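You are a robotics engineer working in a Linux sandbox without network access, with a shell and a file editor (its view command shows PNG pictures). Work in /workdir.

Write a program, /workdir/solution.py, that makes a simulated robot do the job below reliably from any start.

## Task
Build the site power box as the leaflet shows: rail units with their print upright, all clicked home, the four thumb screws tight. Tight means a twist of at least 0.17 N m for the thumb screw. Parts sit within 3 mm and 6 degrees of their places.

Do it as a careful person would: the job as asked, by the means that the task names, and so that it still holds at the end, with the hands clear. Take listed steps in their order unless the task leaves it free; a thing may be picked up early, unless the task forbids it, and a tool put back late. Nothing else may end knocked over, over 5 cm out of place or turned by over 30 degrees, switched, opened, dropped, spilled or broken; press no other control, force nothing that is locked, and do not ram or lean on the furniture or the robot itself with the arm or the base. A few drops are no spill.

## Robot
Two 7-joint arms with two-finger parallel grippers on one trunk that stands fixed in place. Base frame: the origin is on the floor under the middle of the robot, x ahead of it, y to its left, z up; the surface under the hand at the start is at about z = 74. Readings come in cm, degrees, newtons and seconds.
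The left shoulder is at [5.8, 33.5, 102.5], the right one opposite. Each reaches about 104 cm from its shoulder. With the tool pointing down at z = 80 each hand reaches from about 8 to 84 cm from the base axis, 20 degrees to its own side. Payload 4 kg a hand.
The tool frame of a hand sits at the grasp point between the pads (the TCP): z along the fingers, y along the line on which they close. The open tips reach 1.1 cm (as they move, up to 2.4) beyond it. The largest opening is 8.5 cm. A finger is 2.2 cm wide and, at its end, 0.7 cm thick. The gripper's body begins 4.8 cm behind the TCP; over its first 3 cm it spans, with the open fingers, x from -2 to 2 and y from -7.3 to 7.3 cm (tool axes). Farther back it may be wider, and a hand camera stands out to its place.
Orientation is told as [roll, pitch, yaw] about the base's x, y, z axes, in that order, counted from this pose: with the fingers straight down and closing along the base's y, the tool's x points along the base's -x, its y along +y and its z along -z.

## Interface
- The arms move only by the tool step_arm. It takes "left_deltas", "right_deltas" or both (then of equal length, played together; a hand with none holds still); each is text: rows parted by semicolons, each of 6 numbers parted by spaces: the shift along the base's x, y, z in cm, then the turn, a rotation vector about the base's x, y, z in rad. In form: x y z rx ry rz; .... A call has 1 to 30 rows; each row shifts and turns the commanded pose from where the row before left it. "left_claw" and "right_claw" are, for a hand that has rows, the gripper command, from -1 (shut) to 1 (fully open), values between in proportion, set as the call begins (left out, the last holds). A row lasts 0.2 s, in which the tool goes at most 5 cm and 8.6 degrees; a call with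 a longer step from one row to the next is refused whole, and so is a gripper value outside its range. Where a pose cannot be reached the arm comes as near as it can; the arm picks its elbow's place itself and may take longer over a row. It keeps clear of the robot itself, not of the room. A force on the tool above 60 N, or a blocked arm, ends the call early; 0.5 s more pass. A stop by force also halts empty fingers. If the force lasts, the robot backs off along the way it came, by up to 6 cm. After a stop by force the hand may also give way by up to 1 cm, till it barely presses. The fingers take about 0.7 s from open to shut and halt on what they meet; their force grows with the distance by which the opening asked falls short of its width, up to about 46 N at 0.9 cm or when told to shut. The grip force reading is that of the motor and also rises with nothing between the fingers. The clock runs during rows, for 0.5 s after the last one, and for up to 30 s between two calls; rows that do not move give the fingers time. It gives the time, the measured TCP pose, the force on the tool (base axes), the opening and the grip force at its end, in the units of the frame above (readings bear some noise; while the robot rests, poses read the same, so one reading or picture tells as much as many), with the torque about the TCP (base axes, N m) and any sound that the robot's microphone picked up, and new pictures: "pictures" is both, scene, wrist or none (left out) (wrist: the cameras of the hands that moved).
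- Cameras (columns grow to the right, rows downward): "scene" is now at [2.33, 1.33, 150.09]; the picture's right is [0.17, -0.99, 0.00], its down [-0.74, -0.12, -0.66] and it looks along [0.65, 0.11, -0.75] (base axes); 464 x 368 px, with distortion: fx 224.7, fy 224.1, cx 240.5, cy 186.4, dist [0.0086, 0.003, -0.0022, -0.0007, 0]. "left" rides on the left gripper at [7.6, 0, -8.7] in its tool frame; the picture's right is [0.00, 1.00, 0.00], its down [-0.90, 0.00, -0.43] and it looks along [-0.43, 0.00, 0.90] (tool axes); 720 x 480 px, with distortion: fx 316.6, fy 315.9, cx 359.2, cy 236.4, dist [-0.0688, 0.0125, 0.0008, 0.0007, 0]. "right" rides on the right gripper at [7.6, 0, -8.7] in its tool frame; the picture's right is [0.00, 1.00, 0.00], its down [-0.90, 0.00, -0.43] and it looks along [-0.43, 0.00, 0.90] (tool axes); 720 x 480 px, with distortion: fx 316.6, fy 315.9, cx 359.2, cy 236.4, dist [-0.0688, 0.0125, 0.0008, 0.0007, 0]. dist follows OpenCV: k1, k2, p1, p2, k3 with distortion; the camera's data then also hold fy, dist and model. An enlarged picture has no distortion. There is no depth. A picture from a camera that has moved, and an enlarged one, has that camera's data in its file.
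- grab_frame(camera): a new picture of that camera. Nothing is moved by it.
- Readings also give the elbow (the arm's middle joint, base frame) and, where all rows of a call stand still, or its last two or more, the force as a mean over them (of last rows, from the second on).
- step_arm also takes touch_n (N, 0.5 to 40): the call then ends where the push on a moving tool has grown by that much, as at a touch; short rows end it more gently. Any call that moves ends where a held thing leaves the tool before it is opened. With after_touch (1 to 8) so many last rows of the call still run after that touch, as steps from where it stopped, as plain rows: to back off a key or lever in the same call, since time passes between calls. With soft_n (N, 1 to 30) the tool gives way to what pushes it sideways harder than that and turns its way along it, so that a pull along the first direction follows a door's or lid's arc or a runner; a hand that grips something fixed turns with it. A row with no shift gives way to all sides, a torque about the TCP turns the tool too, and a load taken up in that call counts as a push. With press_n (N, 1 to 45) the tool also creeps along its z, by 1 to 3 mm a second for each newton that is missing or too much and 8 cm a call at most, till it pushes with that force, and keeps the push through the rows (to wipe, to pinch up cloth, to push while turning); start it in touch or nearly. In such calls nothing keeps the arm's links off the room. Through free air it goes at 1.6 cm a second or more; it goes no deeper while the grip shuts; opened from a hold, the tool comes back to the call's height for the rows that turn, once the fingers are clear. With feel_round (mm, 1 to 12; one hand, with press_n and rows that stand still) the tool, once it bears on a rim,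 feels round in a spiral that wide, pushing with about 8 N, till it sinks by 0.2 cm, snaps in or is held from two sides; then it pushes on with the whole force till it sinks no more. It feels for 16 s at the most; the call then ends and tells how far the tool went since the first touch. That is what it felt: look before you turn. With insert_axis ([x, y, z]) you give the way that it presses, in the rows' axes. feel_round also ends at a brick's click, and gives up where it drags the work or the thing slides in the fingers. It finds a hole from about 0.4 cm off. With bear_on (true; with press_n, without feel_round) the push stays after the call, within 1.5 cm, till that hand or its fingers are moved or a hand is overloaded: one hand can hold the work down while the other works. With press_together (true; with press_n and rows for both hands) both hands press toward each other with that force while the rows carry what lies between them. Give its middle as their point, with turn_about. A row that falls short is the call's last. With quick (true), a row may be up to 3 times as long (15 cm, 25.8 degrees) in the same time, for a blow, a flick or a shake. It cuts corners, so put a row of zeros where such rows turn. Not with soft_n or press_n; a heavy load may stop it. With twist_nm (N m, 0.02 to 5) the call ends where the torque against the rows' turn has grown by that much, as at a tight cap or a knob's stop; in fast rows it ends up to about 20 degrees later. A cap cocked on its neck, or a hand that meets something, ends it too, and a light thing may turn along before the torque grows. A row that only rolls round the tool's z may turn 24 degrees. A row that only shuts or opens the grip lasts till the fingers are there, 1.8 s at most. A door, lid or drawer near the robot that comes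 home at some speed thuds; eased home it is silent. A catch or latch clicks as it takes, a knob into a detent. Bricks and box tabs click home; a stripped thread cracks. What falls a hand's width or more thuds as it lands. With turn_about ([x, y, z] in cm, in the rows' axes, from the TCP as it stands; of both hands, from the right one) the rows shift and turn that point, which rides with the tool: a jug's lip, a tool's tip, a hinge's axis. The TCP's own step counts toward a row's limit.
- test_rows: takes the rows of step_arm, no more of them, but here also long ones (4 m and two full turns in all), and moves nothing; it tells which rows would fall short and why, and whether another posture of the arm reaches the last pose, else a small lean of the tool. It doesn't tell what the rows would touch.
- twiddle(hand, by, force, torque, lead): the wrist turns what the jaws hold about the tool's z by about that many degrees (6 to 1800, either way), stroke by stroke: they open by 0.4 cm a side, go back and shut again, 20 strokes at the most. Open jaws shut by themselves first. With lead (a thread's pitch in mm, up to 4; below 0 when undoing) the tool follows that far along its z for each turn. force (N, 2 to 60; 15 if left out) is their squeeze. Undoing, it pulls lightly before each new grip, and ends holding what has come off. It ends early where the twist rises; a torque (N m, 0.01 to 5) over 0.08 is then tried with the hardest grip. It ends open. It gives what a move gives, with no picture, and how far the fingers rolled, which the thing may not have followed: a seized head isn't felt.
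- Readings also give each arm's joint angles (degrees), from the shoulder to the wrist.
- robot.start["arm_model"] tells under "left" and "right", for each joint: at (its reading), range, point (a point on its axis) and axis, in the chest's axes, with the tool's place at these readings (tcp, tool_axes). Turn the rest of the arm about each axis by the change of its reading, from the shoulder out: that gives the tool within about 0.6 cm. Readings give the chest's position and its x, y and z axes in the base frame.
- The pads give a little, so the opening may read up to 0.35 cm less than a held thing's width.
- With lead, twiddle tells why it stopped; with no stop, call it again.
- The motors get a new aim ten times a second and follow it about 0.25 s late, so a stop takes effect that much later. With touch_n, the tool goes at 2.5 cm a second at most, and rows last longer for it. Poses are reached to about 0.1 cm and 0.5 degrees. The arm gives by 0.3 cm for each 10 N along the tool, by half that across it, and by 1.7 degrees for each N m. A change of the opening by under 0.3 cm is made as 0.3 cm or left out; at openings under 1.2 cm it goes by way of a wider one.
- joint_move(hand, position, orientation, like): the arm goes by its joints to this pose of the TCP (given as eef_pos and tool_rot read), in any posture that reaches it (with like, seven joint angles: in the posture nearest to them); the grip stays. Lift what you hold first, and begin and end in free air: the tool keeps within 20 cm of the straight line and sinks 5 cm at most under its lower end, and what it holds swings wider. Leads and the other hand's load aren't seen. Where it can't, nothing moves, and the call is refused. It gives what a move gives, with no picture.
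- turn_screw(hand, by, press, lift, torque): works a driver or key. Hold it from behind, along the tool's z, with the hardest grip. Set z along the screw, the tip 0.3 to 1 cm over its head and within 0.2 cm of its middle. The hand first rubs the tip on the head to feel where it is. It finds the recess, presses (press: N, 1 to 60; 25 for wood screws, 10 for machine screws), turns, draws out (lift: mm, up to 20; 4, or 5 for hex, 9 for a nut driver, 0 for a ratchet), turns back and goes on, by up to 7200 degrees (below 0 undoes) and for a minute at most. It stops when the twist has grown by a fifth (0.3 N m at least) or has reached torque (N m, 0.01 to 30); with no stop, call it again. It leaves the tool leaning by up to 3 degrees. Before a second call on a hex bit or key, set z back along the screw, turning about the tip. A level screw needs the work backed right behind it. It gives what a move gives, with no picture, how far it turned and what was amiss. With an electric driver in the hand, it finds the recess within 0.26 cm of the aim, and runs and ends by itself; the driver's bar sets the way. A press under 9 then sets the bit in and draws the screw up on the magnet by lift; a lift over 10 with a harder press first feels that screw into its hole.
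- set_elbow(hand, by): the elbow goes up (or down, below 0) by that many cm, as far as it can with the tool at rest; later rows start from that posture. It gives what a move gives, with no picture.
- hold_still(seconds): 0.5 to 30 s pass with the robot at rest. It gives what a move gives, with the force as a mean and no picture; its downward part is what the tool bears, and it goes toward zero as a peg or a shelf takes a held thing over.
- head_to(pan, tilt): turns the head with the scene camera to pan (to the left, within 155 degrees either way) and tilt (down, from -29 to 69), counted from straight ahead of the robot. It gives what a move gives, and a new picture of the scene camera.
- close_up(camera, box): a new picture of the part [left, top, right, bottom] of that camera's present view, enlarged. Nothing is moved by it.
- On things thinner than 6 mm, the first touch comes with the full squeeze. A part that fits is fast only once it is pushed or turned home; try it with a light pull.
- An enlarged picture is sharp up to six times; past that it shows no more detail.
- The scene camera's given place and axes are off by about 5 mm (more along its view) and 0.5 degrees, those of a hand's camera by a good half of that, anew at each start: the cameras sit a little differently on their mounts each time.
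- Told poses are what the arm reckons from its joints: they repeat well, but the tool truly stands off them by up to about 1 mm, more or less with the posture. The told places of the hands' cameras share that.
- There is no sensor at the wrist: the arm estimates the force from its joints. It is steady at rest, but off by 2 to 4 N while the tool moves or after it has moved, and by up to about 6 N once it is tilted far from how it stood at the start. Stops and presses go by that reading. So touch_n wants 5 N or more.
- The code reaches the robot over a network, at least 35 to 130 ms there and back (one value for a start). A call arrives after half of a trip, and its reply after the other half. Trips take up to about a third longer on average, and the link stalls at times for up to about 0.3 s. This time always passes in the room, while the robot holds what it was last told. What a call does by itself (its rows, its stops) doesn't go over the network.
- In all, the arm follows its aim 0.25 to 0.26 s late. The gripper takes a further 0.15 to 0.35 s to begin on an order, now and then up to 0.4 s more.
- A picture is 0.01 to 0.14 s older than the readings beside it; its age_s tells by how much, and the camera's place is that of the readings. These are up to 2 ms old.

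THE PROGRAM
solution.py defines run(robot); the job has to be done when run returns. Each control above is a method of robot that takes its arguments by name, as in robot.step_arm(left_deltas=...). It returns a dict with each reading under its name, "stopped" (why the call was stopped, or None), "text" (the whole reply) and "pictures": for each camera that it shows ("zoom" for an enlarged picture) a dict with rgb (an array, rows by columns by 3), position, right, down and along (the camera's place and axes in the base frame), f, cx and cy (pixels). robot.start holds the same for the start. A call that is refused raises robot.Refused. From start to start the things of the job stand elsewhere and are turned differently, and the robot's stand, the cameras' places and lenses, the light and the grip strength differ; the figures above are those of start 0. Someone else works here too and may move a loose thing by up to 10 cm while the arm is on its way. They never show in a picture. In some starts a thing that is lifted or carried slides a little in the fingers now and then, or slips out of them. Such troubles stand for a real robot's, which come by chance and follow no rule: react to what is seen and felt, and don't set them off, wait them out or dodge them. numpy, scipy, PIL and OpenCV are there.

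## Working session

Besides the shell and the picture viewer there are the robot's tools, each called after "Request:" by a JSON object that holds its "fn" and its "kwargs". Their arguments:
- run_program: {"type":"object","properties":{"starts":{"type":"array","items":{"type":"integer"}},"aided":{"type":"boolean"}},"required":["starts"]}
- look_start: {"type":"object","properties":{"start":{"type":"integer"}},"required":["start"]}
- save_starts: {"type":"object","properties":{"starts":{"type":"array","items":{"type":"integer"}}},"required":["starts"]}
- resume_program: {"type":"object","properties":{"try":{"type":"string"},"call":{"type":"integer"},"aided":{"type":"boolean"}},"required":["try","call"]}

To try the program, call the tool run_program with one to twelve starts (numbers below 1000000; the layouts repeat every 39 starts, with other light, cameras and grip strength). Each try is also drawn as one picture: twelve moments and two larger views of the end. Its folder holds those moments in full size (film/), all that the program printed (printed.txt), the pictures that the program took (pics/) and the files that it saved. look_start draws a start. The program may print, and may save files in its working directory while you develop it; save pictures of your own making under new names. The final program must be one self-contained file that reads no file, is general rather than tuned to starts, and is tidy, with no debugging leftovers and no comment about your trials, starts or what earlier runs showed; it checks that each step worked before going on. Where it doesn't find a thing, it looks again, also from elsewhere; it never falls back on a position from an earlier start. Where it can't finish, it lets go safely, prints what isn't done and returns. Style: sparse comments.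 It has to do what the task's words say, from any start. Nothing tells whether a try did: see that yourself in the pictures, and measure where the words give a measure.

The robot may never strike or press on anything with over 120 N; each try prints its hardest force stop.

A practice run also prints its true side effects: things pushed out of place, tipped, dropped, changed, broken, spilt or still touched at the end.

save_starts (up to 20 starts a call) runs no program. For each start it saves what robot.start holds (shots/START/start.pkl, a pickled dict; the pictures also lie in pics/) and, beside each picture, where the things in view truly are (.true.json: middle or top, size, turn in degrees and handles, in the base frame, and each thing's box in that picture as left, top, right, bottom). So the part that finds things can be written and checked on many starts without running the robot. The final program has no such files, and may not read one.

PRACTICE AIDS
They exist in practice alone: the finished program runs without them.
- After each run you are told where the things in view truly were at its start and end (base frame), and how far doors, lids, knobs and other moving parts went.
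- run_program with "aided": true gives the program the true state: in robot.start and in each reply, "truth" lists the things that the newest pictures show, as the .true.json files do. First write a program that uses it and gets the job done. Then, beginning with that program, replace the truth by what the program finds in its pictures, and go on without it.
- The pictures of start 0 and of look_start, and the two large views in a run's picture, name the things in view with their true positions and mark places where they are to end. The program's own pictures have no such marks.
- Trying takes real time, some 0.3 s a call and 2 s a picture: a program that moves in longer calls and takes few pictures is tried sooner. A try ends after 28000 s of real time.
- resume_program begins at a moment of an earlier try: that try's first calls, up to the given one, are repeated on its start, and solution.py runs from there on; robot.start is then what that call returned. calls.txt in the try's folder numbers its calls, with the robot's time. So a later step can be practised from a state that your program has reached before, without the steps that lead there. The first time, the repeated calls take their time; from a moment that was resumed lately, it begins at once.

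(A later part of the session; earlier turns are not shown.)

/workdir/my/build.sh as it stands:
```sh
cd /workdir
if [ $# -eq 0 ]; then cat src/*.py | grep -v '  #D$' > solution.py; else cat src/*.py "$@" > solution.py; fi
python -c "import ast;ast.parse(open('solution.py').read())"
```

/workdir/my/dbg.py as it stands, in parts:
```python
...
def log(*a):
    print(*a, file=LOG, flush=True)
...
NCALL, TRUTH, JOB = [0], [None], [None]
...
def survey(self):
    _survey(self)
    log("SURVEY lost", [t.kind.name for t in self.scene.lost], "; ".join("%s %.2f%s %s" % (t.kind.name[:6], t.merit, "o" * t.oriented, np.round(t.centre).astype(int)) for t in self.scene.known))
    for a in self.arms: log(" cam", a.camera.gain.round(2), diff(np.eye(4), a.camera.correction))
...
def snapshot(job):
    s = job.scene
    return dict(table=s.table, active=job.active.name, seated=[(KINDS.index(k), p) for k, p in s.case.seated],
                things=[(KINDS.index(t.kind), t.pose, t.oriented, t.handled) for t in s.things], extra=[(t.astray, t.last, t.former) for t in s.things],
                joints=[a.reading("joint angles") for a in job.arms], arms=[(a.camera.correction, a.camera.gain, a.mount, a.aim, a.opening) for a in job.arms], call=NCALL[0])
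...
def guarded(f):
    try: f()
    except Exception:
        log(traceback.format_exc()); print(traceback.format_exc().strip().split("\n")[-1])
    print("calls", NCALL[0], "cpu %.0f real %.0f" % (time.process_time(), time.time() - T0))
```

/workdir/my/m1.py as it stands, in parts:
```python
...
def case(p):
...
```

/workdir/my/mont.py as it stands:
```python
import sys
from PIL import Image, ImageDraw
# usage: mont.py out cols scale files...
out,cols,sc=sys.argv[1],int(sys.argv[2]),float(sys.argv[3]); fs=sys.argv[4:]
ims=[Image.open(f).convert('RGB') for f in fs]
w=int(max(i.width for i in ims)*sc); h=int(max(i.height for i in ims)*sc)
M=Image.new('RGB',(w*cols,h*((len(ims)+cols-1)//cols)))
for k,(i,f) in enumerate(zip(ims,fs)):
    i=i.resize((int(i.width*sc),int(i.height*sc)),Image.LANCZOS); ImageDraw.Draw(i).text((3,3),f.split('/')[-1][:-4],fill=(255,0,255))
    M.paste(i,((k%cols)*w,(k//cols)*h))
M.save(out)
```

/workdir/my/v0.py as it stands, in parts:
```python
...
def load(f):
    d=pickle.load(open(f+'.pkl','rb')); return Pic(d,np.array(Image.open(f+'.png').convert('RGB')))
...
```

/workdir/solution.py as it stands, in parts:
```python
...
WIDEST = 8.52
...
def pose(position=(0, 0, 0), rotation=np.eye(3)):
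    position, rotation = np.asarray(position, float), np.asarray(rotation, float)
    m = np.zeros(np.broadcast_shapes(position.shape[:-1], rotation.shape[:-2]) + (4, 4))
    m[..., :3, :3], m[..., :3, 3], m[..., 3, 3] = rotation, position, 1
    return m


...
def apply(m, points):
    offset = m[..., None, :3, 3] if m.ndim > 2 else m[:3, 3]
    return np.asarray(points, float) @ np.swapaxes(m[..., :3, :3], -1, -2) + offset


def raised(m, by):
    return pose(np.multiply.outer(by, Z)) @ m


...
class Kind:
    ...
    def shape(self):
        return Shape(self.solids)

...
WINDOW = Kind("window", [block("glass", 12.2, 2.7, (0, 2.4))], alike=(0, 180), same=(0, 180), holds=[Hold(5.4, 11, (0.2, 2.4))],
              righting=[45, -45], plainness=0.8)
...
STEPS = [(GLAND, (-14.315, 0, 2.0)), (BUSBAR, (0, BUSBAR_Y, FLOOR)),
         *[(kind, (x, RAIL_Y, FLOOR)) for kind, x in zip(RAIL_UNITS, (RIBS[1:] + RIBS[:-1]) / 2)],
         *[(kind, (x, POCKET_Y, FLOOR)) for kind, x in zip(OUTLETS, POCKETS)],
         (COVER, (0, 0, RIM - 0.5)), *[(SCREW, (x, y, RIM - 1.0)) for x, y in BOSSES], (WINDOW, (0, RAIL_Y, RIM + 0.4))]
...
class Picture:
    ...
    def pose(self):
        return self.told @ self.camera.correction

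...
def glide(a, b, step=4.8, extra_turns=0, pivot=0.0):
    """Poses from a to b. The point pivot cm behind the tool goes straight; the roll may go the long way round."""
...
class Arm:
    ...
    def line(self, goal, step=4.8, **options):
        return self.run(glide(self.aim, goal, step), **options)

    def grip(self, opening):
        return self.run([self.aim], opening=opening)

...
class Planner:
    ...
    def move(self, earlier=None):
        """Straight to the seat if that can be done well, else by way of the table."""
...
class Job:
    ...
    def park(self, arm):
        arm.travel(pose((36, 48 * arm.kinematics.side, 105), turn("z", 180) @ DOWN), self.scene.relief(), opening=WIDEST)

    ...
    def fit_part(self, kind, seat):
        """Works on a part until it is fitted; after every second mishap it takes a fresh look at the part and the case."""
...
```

Request:
{"fn": "run_program", "kwargs": {"starts": [488,489,490,491,492,493,494,495]}}

```text
start 488: the program ran to its end; ended at 1993 s after 938 calls; force stops 0; side effects: none; picture: runs/052_start488/film.png
truly, at the start (base frame, cm): power box case middle [65.7, 11.1, 76.7], turned -88.0 degrees; copper busbar middle [40.9, -14.5, 75.4], turned -91.0 degrees; cable gland middle [48.9, 35.0, 75.7], turned -4.0 degrees; power box cover middle [72.2, 47.6, 76.2], turned 91.0 degrees; main switch middle [63.9, -10.9, 75.8], turned 141.0 degrees; earth leakage trip middle [75.6, -10.9, 75.8], turned -75.0 degrees; surge arrester middle [52.3, -42.0, 74.9], turned -135.0 degrees; supply lamp middle [77.3, -35.5, 74.9], turned 161.0 degrees; circuit breaker middle [79.1, -28.1, 74.9], turned -122.0 degrees; circuit breaker middle [42.2, -30.3, 74.9], turned 145.0 degrees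; circuit breaker middle [80.7, 3.3, 74.9], turned 172.0 degrees; neutral block middle [64.4, -34.3, 74.9], turned -95.0 degrees; earth block middle [64.9, -22.9, 74.9], turned -28.0 degrees; yellow site outlet middle [46.8, -10.6, 77.9], turned -102.0 degrees; blue site outlet middle [48.6, -19.7, 76.6], turned 155.0 degrees; blue site outlet middle [51.0, -29.5, 76.6], turned 58.0 degrees
truly, at the end (base frame, cm): power box case middle [65.8, 11.1, 76.7], turned -88.0 degrees; copper busbar middle [65.1, 11.1, 76.0], turned 92.0 degrees; cable gland middle [65.3, 25.4, 77.7], turned -88.0 degrees; power box cover middle [65.8, 11.1, 81.0], turned -88.0 degrees; main switch middle [69.7, 20.9, 78.0], turned -89.0 degrees; earth leakage trip middle [69.8, 16.9, 78.0], turned -88.0 degrees; surge arrester middle [69.9, 13.8, 77.6], turned -88.0 degrees; supply lamp middle [70.0, 11.6, 77.6], turned -89.0 degrees; circuit breaker middle [70.0, 9.4, 78.0], turned -88.0 degrees; circuit breaker middle [70.1, 7.2, 78.0], turned -88.0 degrees; circuit breaker middle [70.2, 5.0, 78.0], turned -88.0 degrees; neutral block middle [70.2, 2.8, 77.6], turned -88.0 degrees; earth block middle [70.3, 0.6, 77.6], turned -88.0 degrees; yellow site outlet middle [60.1, 18.5, 78.5], turned -88.0 degrees; blue site outlet middle [60.4, 10.9, 78.5], turned -88.0 degrees; blue site outlet middle [60.6, 3.3, 78.5], turned -88.0 degrees
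Mishap while fitting the supply lamp: the right arm was interrupted: stopped in row 6 (right hand): the held thing left the tool; the commanded pose is now the measured one.
Mishap while fitting the circuit breaker: the left arm was interrupted: stopped in row 5 (left hand): the held thing left the tool; the commanded pose is now the measured one.
Mishap while fitting the earth block: the earth block does not go into its place.
The power box is built.

start 489: the program ran to its end; ended at 1626 s after 817 calls; force stops 0; side effects: none; picture: runs/052_start489/film.png
truly, at the start (base frame, cm): power box case middle [58.5, -6.4, 76.7], turned 88.0 degrees; copper busbar middle [30.4, -19.7, 75.4], turned -77.0 degrees; cable gland middle [43.3, 2.0, 75.7], turned 0.0 degrees; power box cover middle [53.5, 28.8, 76.2], turned -98.0 degrees; main switch middle [55.0, -25.5, 77.4], turned -92.0 degrees; earth leakage trip middle [54.3, -33.3, 75.8], turned -83.0 degrees; surge arrester middle [49.8, -41.8, 74.9], turned 159.0 degrees; supply lamp middle [48.4, -54.8, 74.9], turned -5.0 degrees; circuit breaker middle [65.2, -30.2, 74.9], turned 35.0 degrees; circuit breaker middle [42.2, -34.6, 74.9], turned 42.0 degrees; circuit breaker middle [59.1, -53.9, 74.9], turned 121.0 degrees; neutral block middle [74.8, -36.5, 74.9], turned 97.0 degrees; earth block middle [30.9, -57.3, 74.9], turned 15.0 degrees; yellow site outlet middle [31.0, -4.5, 76.6], turned -79.0 degrees; blue site outlet middle [31.3, -39.3, 76.6], turned 18.0 degrees; blue site outlet middle [39.6, -54.6, 76.6], turned 47.0 degrees
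truly, at the end (base frame, cm): power box case middle [58.5, -6.4, 76.7], turned 88.0 degrees; cable gland middle [58.1, -20.7, 77.7], turned 88.0 degrees; power box cover middle [58.6, -6.4, 81.0], turned 88.0 degrees; main switch middle [54.0, -16.0, 78.0], turned 88.0 degrees; earth leakage trip middle [54.1, -12.0, 78.0], turned 88.0 degrees; surge arrester middle [54.2, -8.9, 77.6], turned 88.0 degrees; supply lamp middle [54.3, -6.7, 77.6], turned 88.0 degrees; circuit breaker middle [54.4, -4.5, 78.0], turned 88.0 degrees; circuit breaker middle [54.5, -2.3, 78.0], turned 88.0 degrees; circuit breaker middle [54.6, -0.1, 78.0], turned 88.0 degrees; neutral block middle [54.6, 2.1, 77.6], turned 88.0 degrees; earth block middle [54.7, 4.3, 77.6], turned 88.0 degrees; yellow site outlet middle [63.6, -14.2, 78.5], turned 88.0 degrees; blue site outlet middle [64.2, 1.0, 78.5], turned 88.0 degrees; blue site outlet middle [63.9, -6.6, 78.5], turned 88.0 degrees; breaker window middle [54.4, -6.2, 81.0], turned 88.0 degrees
The power box is built.

start 490: the program ran to its end; ended at 1644 s after 804 calls; force stops 0; side effects: none; picture: runs/052_start490/film.png
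truly, at the start (base frame, cm): power box case middle [53.4, -1.1, 76.7], turned -86.0 degrees; copper busbar middle [35.6, -6.5, 75.4], turned -90.0 degrees; cable gland middle [34.4, -25.0, 75.7], turned -48.0 degrees; power box cover middle [65.8, 33.3, 76.2], turned -95.0 degrees; main switch middle [69.2, -22.8, 77.4], turned -85.0 degrees; earth leakage trip middle [71.6, -56.4, 75.8], turned 72.0 degrees; surge arrester middle [74.3, -35.7, 74.9], turned 11.0 degrees; supply lamp middle [66.7, -40.0, 74.9], turned -123.0 degrees; circuit breaker middle [55.3, -22.1, 77.4], turned -99.0 degrees; circuit breaker middle [70.3, -13.3, 74.9], turned 128.0 degrees; circuit breaker middle [53.0, -36.9, 74.9], turned -59.0 degrees; neutral block middle [34.8, -34.6, 74.9], turned -87.0 degrees; earth block middle [48.8, -55.6, 74.9], turned 163.0 degrees; yellow site outlet middle [42.8, -26.6, 76.6], turned 96.0 degrees; blue site outlet middle [37.2, -51.1, 76.6], turned 23.0 degrees; blue site outlet middle [41.1, -42.1, 76.6], turned 8.0 degrees
truly, at the end (base frame, cm): power box case middle [53.5, -1.0, 76.7], turned -86.0 degrees; copper busbar middle [52.8, -1.0, 76.0], turned 94.0 degrees; cable gland middle [52.6, 13.2, 77.7], turned -86.0 degrees; power box cover middle [53.6, -1.0, 81.0], turned -86.0 degrees; main switch middle [57.1, 8.9, 78.0], turned -86.0 degrees; earth leakage trip middle [57.3, 5.0, 78.0], turned -86.0 degrees; surge arrester middle [57.6, 1.9, 77.6], turned -86.0 degrees; supply lamp middle [57.7, -0.3, 77.6], turned -86.0 degrees; circuit breaker middle [57.8, -2.5, 78.0], turned -86.0 degrees; circuit breaker middle [58.1, -6.9, 78.0], turned -86.0 degrees; circuit breaker middle [58.0, -4.7, 78.0], turned -86.0 degrees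; neutral block middle [58.3, -9.1, 77.6], turned -86.0 degrees; earth block middle [58.4, -11.3, 77.6], turned -86.0 degrees; yellow site outlet middle [47.6, 6.2, 78.5], turned -86.0 degrees; blue site outlet middle [48.6, -8.9, 78.5], turned -86.0 degrees; blue site outlet middle [48.1, -1.4, 78.5], turned -86.0 degrees
The power box is built.

start 491: the program ran to its end; ended at 2087 s after 1027 calls; force stops 0; side effects: none; picture: runs/052_start491/film.png
truly, at the start (base frame, cm): power box case middle [69.0, 12.3, 76.7], turned -78.0 degrees; copper busbar middle [42.4, 9.0, 75.4], turned 94.0 degrees; cable gland middle [42.1, -4.9, 75.7], turned 112.0 degrees; power box cover middle [76.6, 54.6, 76.2], turned -80.0 degrees; main switch middle [69.7, -39.7, 75.8], turned 63.0 degrees; earth leakage trip middle [57.8, -39.1, 75.8], turned -136.0 degrees; surge arrester middle [81.0, -21.7, 77.0], turned -90.0 degrees; supply lamp middle [86.6, -31.5, 74.9], turned -162.0 degrees; circuit breaker middle [58.4, -26.1, 74.9], turned -86.0 degrees; circuit breaker middle [46.0, -38.0, 74.9], turned -164.0 degrees; circuit breaker middle [56.3, -10.8, 74.9], turned 177.0 degrees; neutral block middle [76.7, -12.4, 74.9], turned -161.0 degrees; earth block middle [67.8, -28.6, 77.0], turned -15.0 degrees; yellow site outlet middle [48.3, -16.7, 76.6], turned -59.0 degrees; blue site outlet middle [66.0, -13.0, 76.6], turned 97.0 degrees; blue site outlet middle [48.0, -27.6, 76.6], turned -94.0 degrees
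truly, at the end (base frame, cm): power box case middle [69.1, 12.2, 76.7], turned -78.0 degrees; copper busbar middle [68.4, 12.1, 76.0], turned -78.0 degrees; cable gland middle [66.1, 26.2, 77.7], turned 102.0 degrees; power box cover middle [69.1, 12.2, 81.0], turned -78.0 degrees; main switch middle [71.2, 22.6, 78.0], turned -78.0 degrees; earth leakage trip middle [72.0, 18.6, 78.0], turned -78.0 degrees; surge arrester middle [72.6, 15.6, 77.6], turned -78.0 degrees; supply lamp middle [73.1, 13.5, 77.6], turned -78.0 degrees; circuit breaker middle [74.0, 9.2, 78.0], turned -78.0 degrees; circuit breaker middle [73.5, 11.3, 78.0], turned -78.0 degrees; circuit breaker middle [74.4, 7.0, 78.0], turned -78.0 degrees; neutral block middle [74.9, 4.8, 77.6], turned -78.0 degrees; earth block middle [75.3, 2.7, 77.6], turned -78.0 degrees; yellow site outlet middle [62.2, 18.6, 78.5], turned -78.0 degrees; blue site outlet middle [63.8, 11.1, 78.5], turned -78.0 degrees; blue site outlet middle [65.3, 3.7, 78.5], turned -78.0 degrees
Mishap while fitting the earth block: the left arm was interrupted: stopped in row 6 (left hand): the held thing left the tool; the commanded pose is now the measured one.
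Mishap while fitting the blue outlet: the right arm was interrupted: stopped in row 6 (right hand): the held thing left the tool; the commanded pose is now the measured one.
Mishap while fitting the cover: the left arm was interrupted: stopped in row 6 (left hand): the held thing left the tool; the commanded pose is now the measured one.
Mishap while fitting the window: the window does not go into its place.
Mishap while fitting the window: the window does not go into its place.
The power box is built.

start 492: the program ran to its end; ended at 1676 s after 817 calls; force stops 0; side effects: none; picture: runs/052_start492/film.png
truly, at the start (base frame, cm): power box case middle [55.0, 0.0, 76.7], turned -90.0 degrees; copper busbar middle [35.2, 0.4, 75.4], turned -89.0 degrees; cable gland middle [39.9, 8.4, 75.7], turned 138.0 degrees; power box cover middle [58.5, 31.0, 76.2], turned -90.0 degrees; main switch middle [53.6, -49.2, 75.8], turned -88.0 degrees; earth leakage trip middle [63.3, -26.1, 75.8], turned -171.0 degrees; surge arrester middle [68.5, -37.1, 74.9], turned 110.0 degrees; supply lamp middle [52.2, -22.1, 74.9], turned -77.0 degrees; circuit breaker middle [53.8, -32.6, 74.9], turned 13.0 degrees; circuit breaker middle [32.4, -38.1, 74.9], turned 3.0 degrees; circuit breaker middle [69.8, -10.5, 74.9], turned 2.0 degrees; neutral block middle [65.8, -50.2, 74.9], turned -155.0 degrees; earth block middle [45.8, -42.5, 74.9], turned -1.0 degrees; yellow site outlet middle [39.1, -14.4, 76.6], turned 41.0 degrees; blue site outlet middle [41.4, -27.5, 76.6], turned 53.0 degrees; blue site outlet middle [36.4, -50.2, 76.6], turned -118.0 degrees
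truly, at the end (base frame, cm): power box case middle [55.2, 0.1, 76.7], turned -90.0 degrees; copper busbar middle [54.4, 0.1, 76.0], turned 90.0 degrees; cable gland middle [55.0, 14.4, 77.7], turned 91.0 degrees; power box cover middle [55.2, 0.1, 81.0], turned -90.0 degrees; main switch middle [59.3, 9.8, 78.0], turned -90.0 degrees; earth leakage trip middle [59.3, 5.8, 78.0], turned -90.0 degrees; surge arrester middle [59.3, 2.7, 77.6], turned -90.0 degrees; supply lamp middle [59.4, 0.5, 77.6], turned -90.0 degrees; circuit breaker middle [59.4, -1.7, 78.0], turned -90.0 degrees; circuit breaker middle [59.4, -3.9, 78.0], turned -90.0 degrees; circuit breaker middle [59.4, -6.1, 78.0], turned -90.0 degrees; neutral block middle [59.4, -8.3, 77.6], turned -90.0 degrees; earth block middle [59.4, -10.5, 77.6], turned -90.0 degrees; yellow site outlet middle [49.7, 7.7, 78.5], turned -90.0 degrees; blue site outlet middle [49.8, 0.1, 78.5], turned -90.0 degrees; blue site outlet middle [49.8, -7.5, 78.5], turned -90.0 degrees
Mishap while fitting the earth leakage trip: the case has moved.
The power box is built.

start 493: the program ran to its end; ended at 1929 s after 977 calls; force stops 0; side effects: none; picture: runs/052_start493/film.png
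truly, at the start (base frame, cm): power box case middle [55.0, 5.0, 76.7], turned -90.0 degrees; copper busbar middle [36.1, 5.3, 75.4], turned -98.0 degrees; cable gland middle [48.0, 24.4, 75.7], turned -110.0 degrees; power box cover middle [54.3, 48.2, 76.2], turned 89.0 degrees; main switch middle [71.4, -13.9, 75.8], turned 61.0 degrees; earth leakage trip middle [73.1, -26.0, 75.8], turned -106.0 degrees; surge arrester middle [54.7, -48.9, 74.9], turned 173.0 degrees; supply lamp middle [54.7, -16.2, 74.9], turned -164.0 degrees; circuit breaker middle [75.6, -39.9, 74.9], turned -16.0 degrees; circuit breaker middle [35.7, -43.7, 74.9], turned -166.0 degrees; circuit breaker middle [36.8, -16.6, 74.9], turned 70.0 degrees; neutral block middle [32.6, -30.0, 74.9], turned -169.0 degrees; earth block middle [50.2, -34.2, 74.9], turned 179.0 degrees; yellow site outlet middle [45.4, -44.0, 76.6], turned -79.0 degrees; blue site outlet middle [47.0, -23.8, 76.6], turned -100.0 degrees; blue site outlet middle [61.6, -29.5, 76.6], turned 178.0 degrees
truly, at the end (base frame, cm): power box case middle [55.1, 5.1, 76.7], turned -90.0 degrees; copper busbar middle [54.5, 5.1, 76.0], turned 90.0 degrees; cable gland middle [55.2, 19.4, 77.7], turned -90.0 degrees; power box cover middle [55.2, 5.1, 81.0], turned -90.0 degrees; main switch middle [59.3, 14.8, 78.0], turned -90.0 degrees; earth leakage trip middle [59.3, 10.8, 78.0], turned -90.0 degrees; surge arrester middle [59.3, 7.7, 77.6], turned -90.0 degrees; supply lamp middle [59.3, 5.5, 77.6], turned -90.0 degrees; circuit breaker middle [59.3, 1.1, 78.0], turned -90.0 degrees; circuit breaker middle [59.3, -1.1, 78.0], turned -90.0 degrees; circuit breaker middle [59.3, 3.3, 78.0], turned -90.0 degrees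; neutral block middle [59.3, -3.3, 77.6], turned -90.0 degrees; earth block middle [59.3, -5.5, 77.6], turned -90.0 degrees; yellow site outlet middle [49.7, 12.7, 78.5], turned -90.0 degrees; blue site outlet middle [49.7, 5.1, 78.5], turned -90.0 degrees; blue site outlet middle [49.7, -2.5, 78.5], turned -90.0 degrees
Mishap while fitting the busbar: the busbar does not go into its place.
Mishap while fitting the supply lamp: the right arm was interrupted: stopped in row 7 (right hand): the held thing left the tool; the commanded pose is now the measured one.
Mishap while fitting the circuit breaker: the right arm was interrupted: stopped in row 5 (right hand): the held thing left the tool; the commanded pose is now the measured one.
Mishap while fitting the neutral block: the left arm was interrupted: stopped in row 7 (left hand): the held thing left the tool; the commanded pose is now the measured one.
Mishap while fitting the neutral block: the right arm was interrupted: stopped in row 4 (right hand): the held thing left the tool; the commanded pose is now the measured one.
The power box is built.

start 494: the program ran to its end; ended at 1541 s after 765 calls; force stops 0; side effects: none; picture: runs/052_start494/film.png
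truly, at the start (base frame, cm): power box case middle [54.5, 5.4, 76.7], turned -89.0 degrees; copper busbar middle [33.1, 11.4, 75.4], turned -76.0 degrees; cable gland middle [39.2, 20.3, 75.7], turned -1.0 degrees; power box cover middle [65.3, 48.1, 76.2], turned -171.0 degrees; main switch middle [65.5, -17.4, 77.4], turned -82.0 degrees; earth leakage trip middle [62.0, -23.0, 77.4], turned -90.0 degrees; surge arrester middle [53.4, -43.2, 74.9], turned 11.0 degrees; supply lamp middle [64.6, -30.0, 74.9], turned 17.0 degrees; circuit breaker middle [70.0, -2.3, 74.9], turned 145.0 degrees; circuit breaker middle [35.9, -1.3, 74.9], turned 10.0 degrees; circuit breaker middle [45.0, -30.8, 74.9], turned -71.0 degrees; neutral block middle [68.8, -40.1, 74.9], turned -96.0 degrees; earth block middle [71.2, -30.8, 74.9], turned -163.0 degrees; yellow site outlet middle [51.8, -15.2, 76.6], turned -99.0 degrees; blue site outlet middle [33.3, -28.8, 76.6], turned -85.0 degrees; blue site outlet middle [42.7, -44.1, 76.6], turned -119.0 degrees
truly, at the end (base frame, cm): power box case middle [54.8, 5.6, 76.7], turned -89.0 degrees; copper busbar middle [54.1, 5.5, 76.0], turned 91.0 degrees; cable gland middle [54.5, 19.8, 77.7], turned -89.0 degrees; power box cover middle [54.8, 5.5, 81.0], turned -89.0 degrees; main switch middle [58.8, 15.3, 78.0], turned -89.0 degrees; earth leakage trip middle [58.9, 11.3, 78.0], turned -89.0 degrees; surge arrester middle [58.9, 8.2, 77.6], turned -89.0 degrees; supply lamp middle [59.0, 6.0, 77.6], turned -89.0 degrees; circuit breaker middle [59.1, -0.6, 78.0], turned -89.0 degrees; circuit breaker middle [59.0, 1.6, 78.0], turned -89.0 degrees; circuit breaker middle [59.0, 3.8, 78.0], turned -89.0 degrees;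 neutral block middle [59.1, -2.8, 77.6], turned -89.0 degrees; earth block middle [59.2, -5.0, 77.6], turned -89.0 degrees; yellow site outlet middle [49.3, 13.1, 78.5], turned -89.0 degrees; blue site outlet middle [49.4, 5.5, 78.5], turned -89.0 degrees; blue site outlet middle [49.5, -2.1, 78.5], turned -89.0 degrees
The power box is built.

start 495: the program ran to its end; ended at 1721 s after 808 calls; force stops 0; side effects: none; picture: runs/052_start495/film.png
truly, at the start (base frame, cm): power box case middle [57.9, 7.7, 76.7], turned 171.0 degrees; copper busbar middle [34.1, -0.3, 75.4], turned 111.0 degrees; cable gland middle [33.4, 26.9, 75.7], turned 7.0 degrees; power box cover middle [63.8, 39.9, 76.2], turned -49.0 degrees; main switch middle [66.5, -15.5, 75.8], turned -3.0 degrees; earth leakage trip middle [52.3, -48.4, 75.8], turned 110.0 degrees; surge arrester middle [60.7, -38.0, 74.9], turned 74.0 degrees; supply lamp middle [73.8, -41.6, 74.9], turned 112.0 degrees; circuit breaker middle [56.4, -10.7, 77.4], turned -81.0 degrees; circuit breaker middle [59.0, -27.4, 74.9], turned 4.0 degrees; circuit breaker middle [38.9, -54.3, 74.9], turned -136.0 degrees; neutral block middle [39.6, -25.8, 74.9], turned 43.0 degrees; earth block middle [52.4, -18.4, 74.9], turned -96.0 degrees; yellow site outlet middle [70.6, -31.3, 76.6], turned 14.0 degrees; blue site outlet middle [67.4, -52.4, 76.6], turned -83.0 degrees; blue site outlet middle [34.4, -39.4, 77.9], turned -93.0 degrees
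truly, at the end (base frame, cm): power box case middle [58.1, 7.8, 76.7], turned 171.0 degrees; copper busbar middle [58.2, 8.5, 76.0], turned 171.0 degrees; cable gland middle [72.3, 5.5, 77.7], turned 171.0 degrees; power box cover middle [58.2, 7.8, 81.0], turned 171.0 degrees; main switch middle [67.0, 2.1, 78.0], turned 171.0 degrees; earth leakage trip middle [63.1, 2.7, 78.0], turned 171.0 degrees; surge arrester middle [60.0, 3.2, 77.6], turned 171.0 degrees; supply lamp middle [57.9, 3.6, 77.6], turned 171.0 degrees; circuit breaker middle [55.7, 3.9, 78.0], turned 171.0 degrees; circuit breaker middle [51.3, 4.6, 78.0], turned 171.0 degrees; circuit breaker middle [53.5, 4.3, 78.0], turned 171.0 degrees; neutral block middle [49.2, 5.0, 77.6], turned 170.0 degrees; earth block middle [47.0, 5.4, 77.6], turned 171.0 degrees; yellow site outlet middle [66.5, 11.9, 78.5], turned 171.0 degrees; blue site outlet middle [51.5, 14.3, 78.5], turned 171.0 degrees; blue site outlet middle [59.0, 13.1, 78.5], turned 171.0 degrees
Mishap while fitting the main switch: the right arm was interrupted: stopped in row 6 (right hand): the held thing left the tool; the commanded pose is now the measured one.
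Mishap while fitting the thumb screw: the left arm was interrupted: its load slipped.
Mishap while fitting the thumb screw: the right arm was interrupted: stopped in row 8 (right hand): the held thing left the tool; the commanded pose is now the measured one.
The power box is built.
```

```bash
cd /workdir
ls runs/052_start491; ls runs/052_start491/pics | tail -50 | grep png | tr '\n' ' '; tail -110 runs/052_start491/calls.txt | awk '{printf "%s:%s%s ", $1, $2, ($4=="close_up"?"*":"")}'; python my/mont.py /tmp/m.png 4 0.5 $(ls runs/052_start491/pics/*zoom.png | sort -V | tail -20)
```

```text
calls.txt
film
film.png
pics
printed.txt
solution.py
485_zoom.png 493_zoom.png 495_zoom.png 497_zoom.png 500_zoom.png 506_zoom.png 515_zoom.png 522_zoom.png 540_zoom.png 609_zoom.png 615_zoom.png 630_zoom.png 783_zoom.png 790_zoom.png 803_zoom.png 870_zoom.png 877_zoom.png 884_zoom.png 890_zoom.png 901_zoom.png 968_zoom.png 974_zoom.png 982_zoom.png 990_zoom.png 998_zoom.png 918:1913.7 919:1913.8* 920:1916.5 921:1919.8 922:1922.0 923:1924.0 924:1925.3 925:1926.4 926:1927.8 927:1927.8* 928:1929.4 929:1932.7 930:1934.8 931:1936.7 932:1938.1 933:1940.3 934:1943.3 935:1943.3* 936:1944.2 937:1945.7 938:1946.8 939:1947.9 940:1949.8 941:1949.9* 942:1951.6 943:1953.8 944:1955.5 945:1956.4 946:1959.4 947:1959.4* 948:1961.2 949:1964.5 950:1966.6 951:1968.6 952:1969.9 953:1970.9 954:1972.1 955:1972.1* 956:1973.8 957:1977.2 958:1979.4 959:1981.3 960:1982.7 961:1983.7 962:1985.1 963:1985.1* 964:1986.8 965:1990.1 966:1991.4 967:1993.5 968:1995.7 969:1997.0 970:1998.7 971:2001.6 972:2001.6* 973:2002.4 974:2003.8 975:2005.3 976:2006.3 977:2009.5 978:2009.5* 979:2012.8 980:2012.8* 981:2016.8 982:2016.8* 983:2018.6 984:2020.7 985:2022.4 986:2023.3 987:2029.4 988:2029.4* 989:2032.0 990:2035.0 991:2037.2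 992:2039.2 993:2040.5 994:2041.6 995:2042.8 996:2042.9* 997:2044.3 998:2047.2 999:2048.4 1000:2049.3 1001:2050.7 1002:2052.0 1003:2053.0 1004:2054.4 1005:2055.5 1006:2056.4 1007:2057.7 1008:2058.9 1009:2059.8 1010:2061.5 1011:2062.8 1012:2063.9 1013:2065.2 1014:2066.4 1015:2067.3 1016:2069.0 1017:2070.2 1018:2071.1 1019:2072.5 1020:2072.6* 1021:2075.0 1022:2078.2 1023:2080.2 1024:2081.4 1025:2082.3 1026:2086.2 1027:2087.2 
```

View /tmp/m.png

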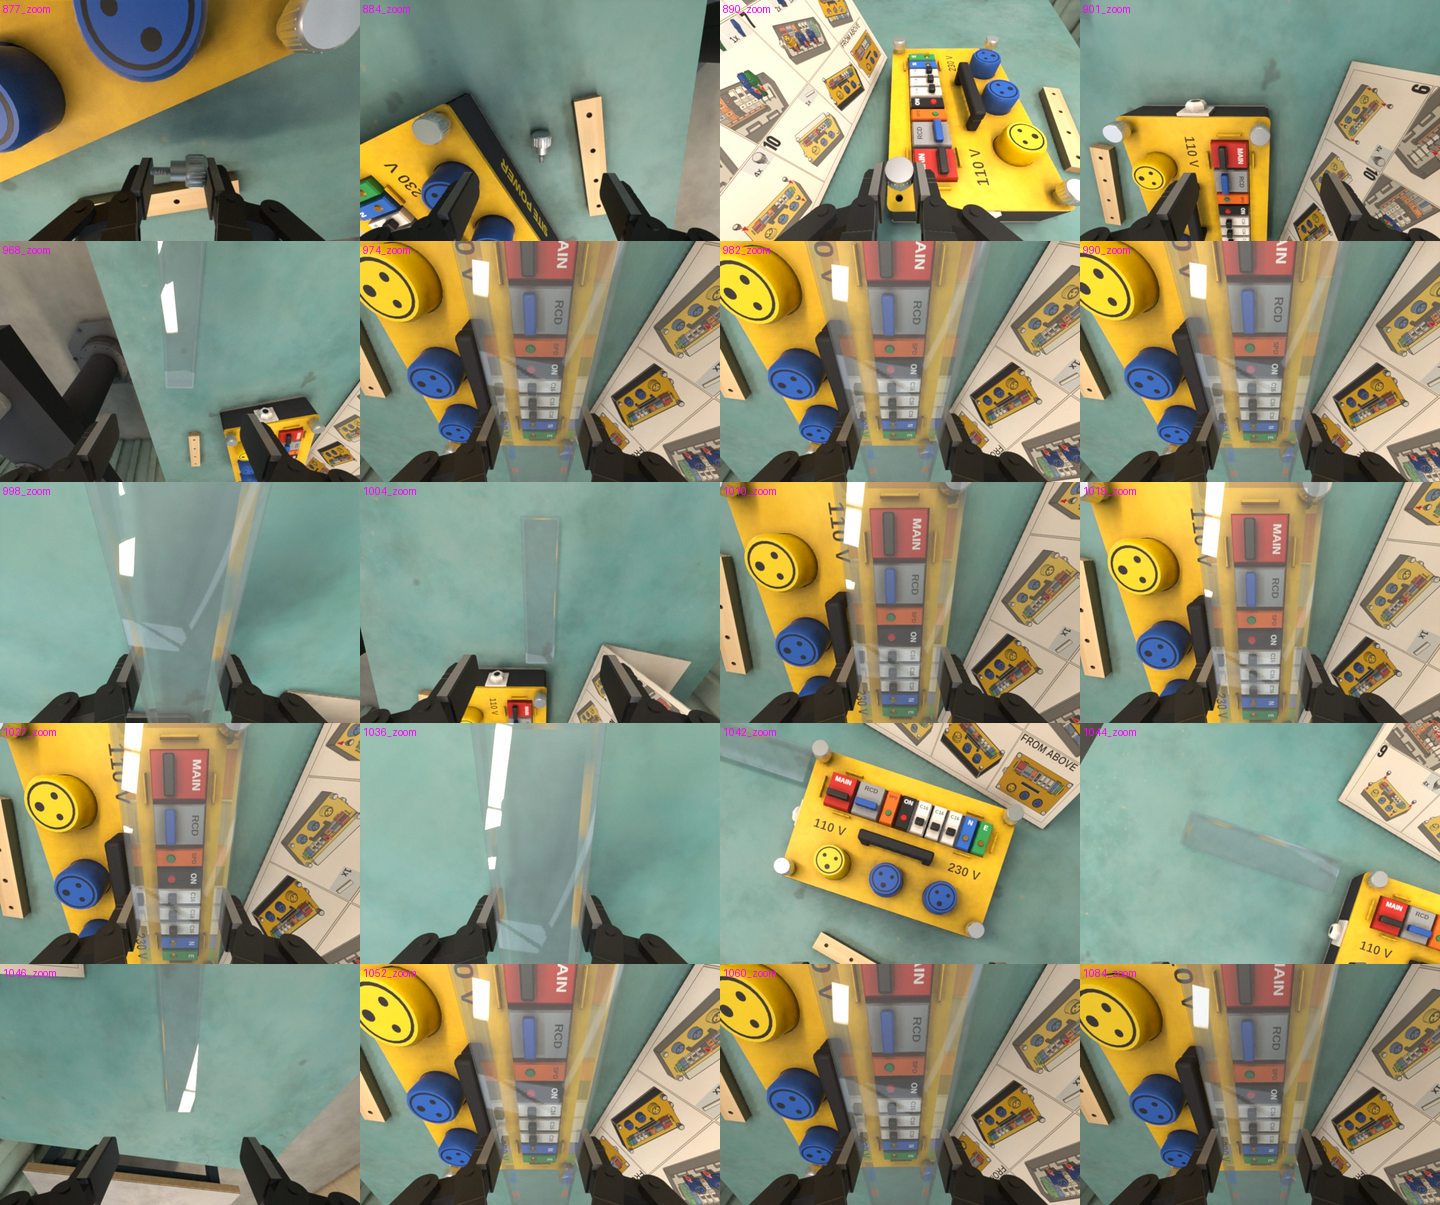

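```bash
cd /workdir && python - <<'EOF'
import pickle, glob
f = sorted(glob.glob('runs/048_start479/p1*.pkl'))[-1]
d = pickle.load(open(f, 'rb'))
print(f, [q['name'] for q in d['truth']]); print([q for q in d['truth'] if 'window' in q['name'] or 'case' in q['name']])
EOF
```

```text
runs/048_start479/p152.pkl ['power box case', 'copper busbar', 'cable gland', 'power box cover', 'main switch', 'earth leakage trip', 'surge arrester', 'supply lamp', 'circuit breaker', 'circuit breaker', 'circuit breaker', 'neutral block', 'earth block', 'yellow site outlet', 'blue site outlet', 'blue site outlet']
[{'name': 'power box case', 'centre': [60.0, -5.0, 76.7], 'size': [29.0, 18.4, 5.4], 'yaw': -90.0, 'tilt': 0, 'foot_top_z': [74.0, 79.4]}]
```

```bash
cd /workdir && cat > my/e14.py <<'EOF'


def run(robot):
    def tell(tag, arm):
        T = robot.grab_frame(camera=arm.name).get("truth") or []; NCALL[0] += 1
        w = [q for q in T if "window" in q["name"]]; c = [q for q in T if "case" in q["name"]]
        if not (w and c): return log("EXP", tag, "no truth", len(T))
        w, c = w[0], c[0]; S = JOB[0].scene
        R = S.case.pose[:3, :3]
        believed = apply(arm.tool @ arm.hold, WINDOW.shape.centre)
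        log("EXP", tag, "true off", (R.T @ (np.array(w["centre"]) - c["centre"]) - (0, 4.2, 4.3)).round(2), "yaw", (w["yaw"] - c["yaw"] + 90) % 180 - 90, "tilt", w["tilt"], w["foot_top_z"],
            "| err w", (R.T @ (believed - w["centre"])).round(2), "c", (R.T @ (S.case.centre - c["centre"]))[:2].round(2), "clicks", arm.clicks)
    _press, _hover = Job.press_home, Job.hover
    def press(self, arm):
        if arm.held.kind is not WINDOW: return _press(self, arm)
        tell("touch", arm)
        arm.line(raised(arm.aim, -5), 1.0, touch_n=40)
        tell("press", arm)
        if arm.clicks > 0: return True
        rest = arm.aim
        arm.run(glide(rest, raised(rest, -1.5), 0.3) + [raised(rest, -1.5), rest])
        tell("harder", arm)
        if arm.clicks > 0 or arm.line(raised(rest, 1), 0.25, touch_n=7)["stopped"]:
            arm.line(rest)
            return True
        return False
    def hover(self, move, *a):
        r = _hover(self, move, *a)
        if move.thing.kind is WINDOW and move.anchor: tell("hover", move.arm)
        return r
    Job.press_home, Job.hover = press, hover
    def f():
        job = Job(robot); S = job.scene
        job.survey()
        for k in (2, 10, 11, 14): job.fit_part(STEPS[k][0], pose(STEPS[k][1]))
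        robot.head_to(pan=140, tilt=0); NCALL[0] += 1
        for arm in job.arms: job.park(arm); robot.grab_frame(camera=arm.name); NCALL[0] += 1
        job.arms[0].grip(WIDEST)
        pickle.dump(snapshot(job), open("s%03d.pkl" % NCALL[0], "wb")); log("READY", NCALL[0])
        job.fit_part(WINDOW, pose(STEPS[-1][1]))
        tell("end", job.active)
    guarded(f)
EOF
bash my/build.sh my/dbg.py my/e14.py
```

```text
(no output)
```

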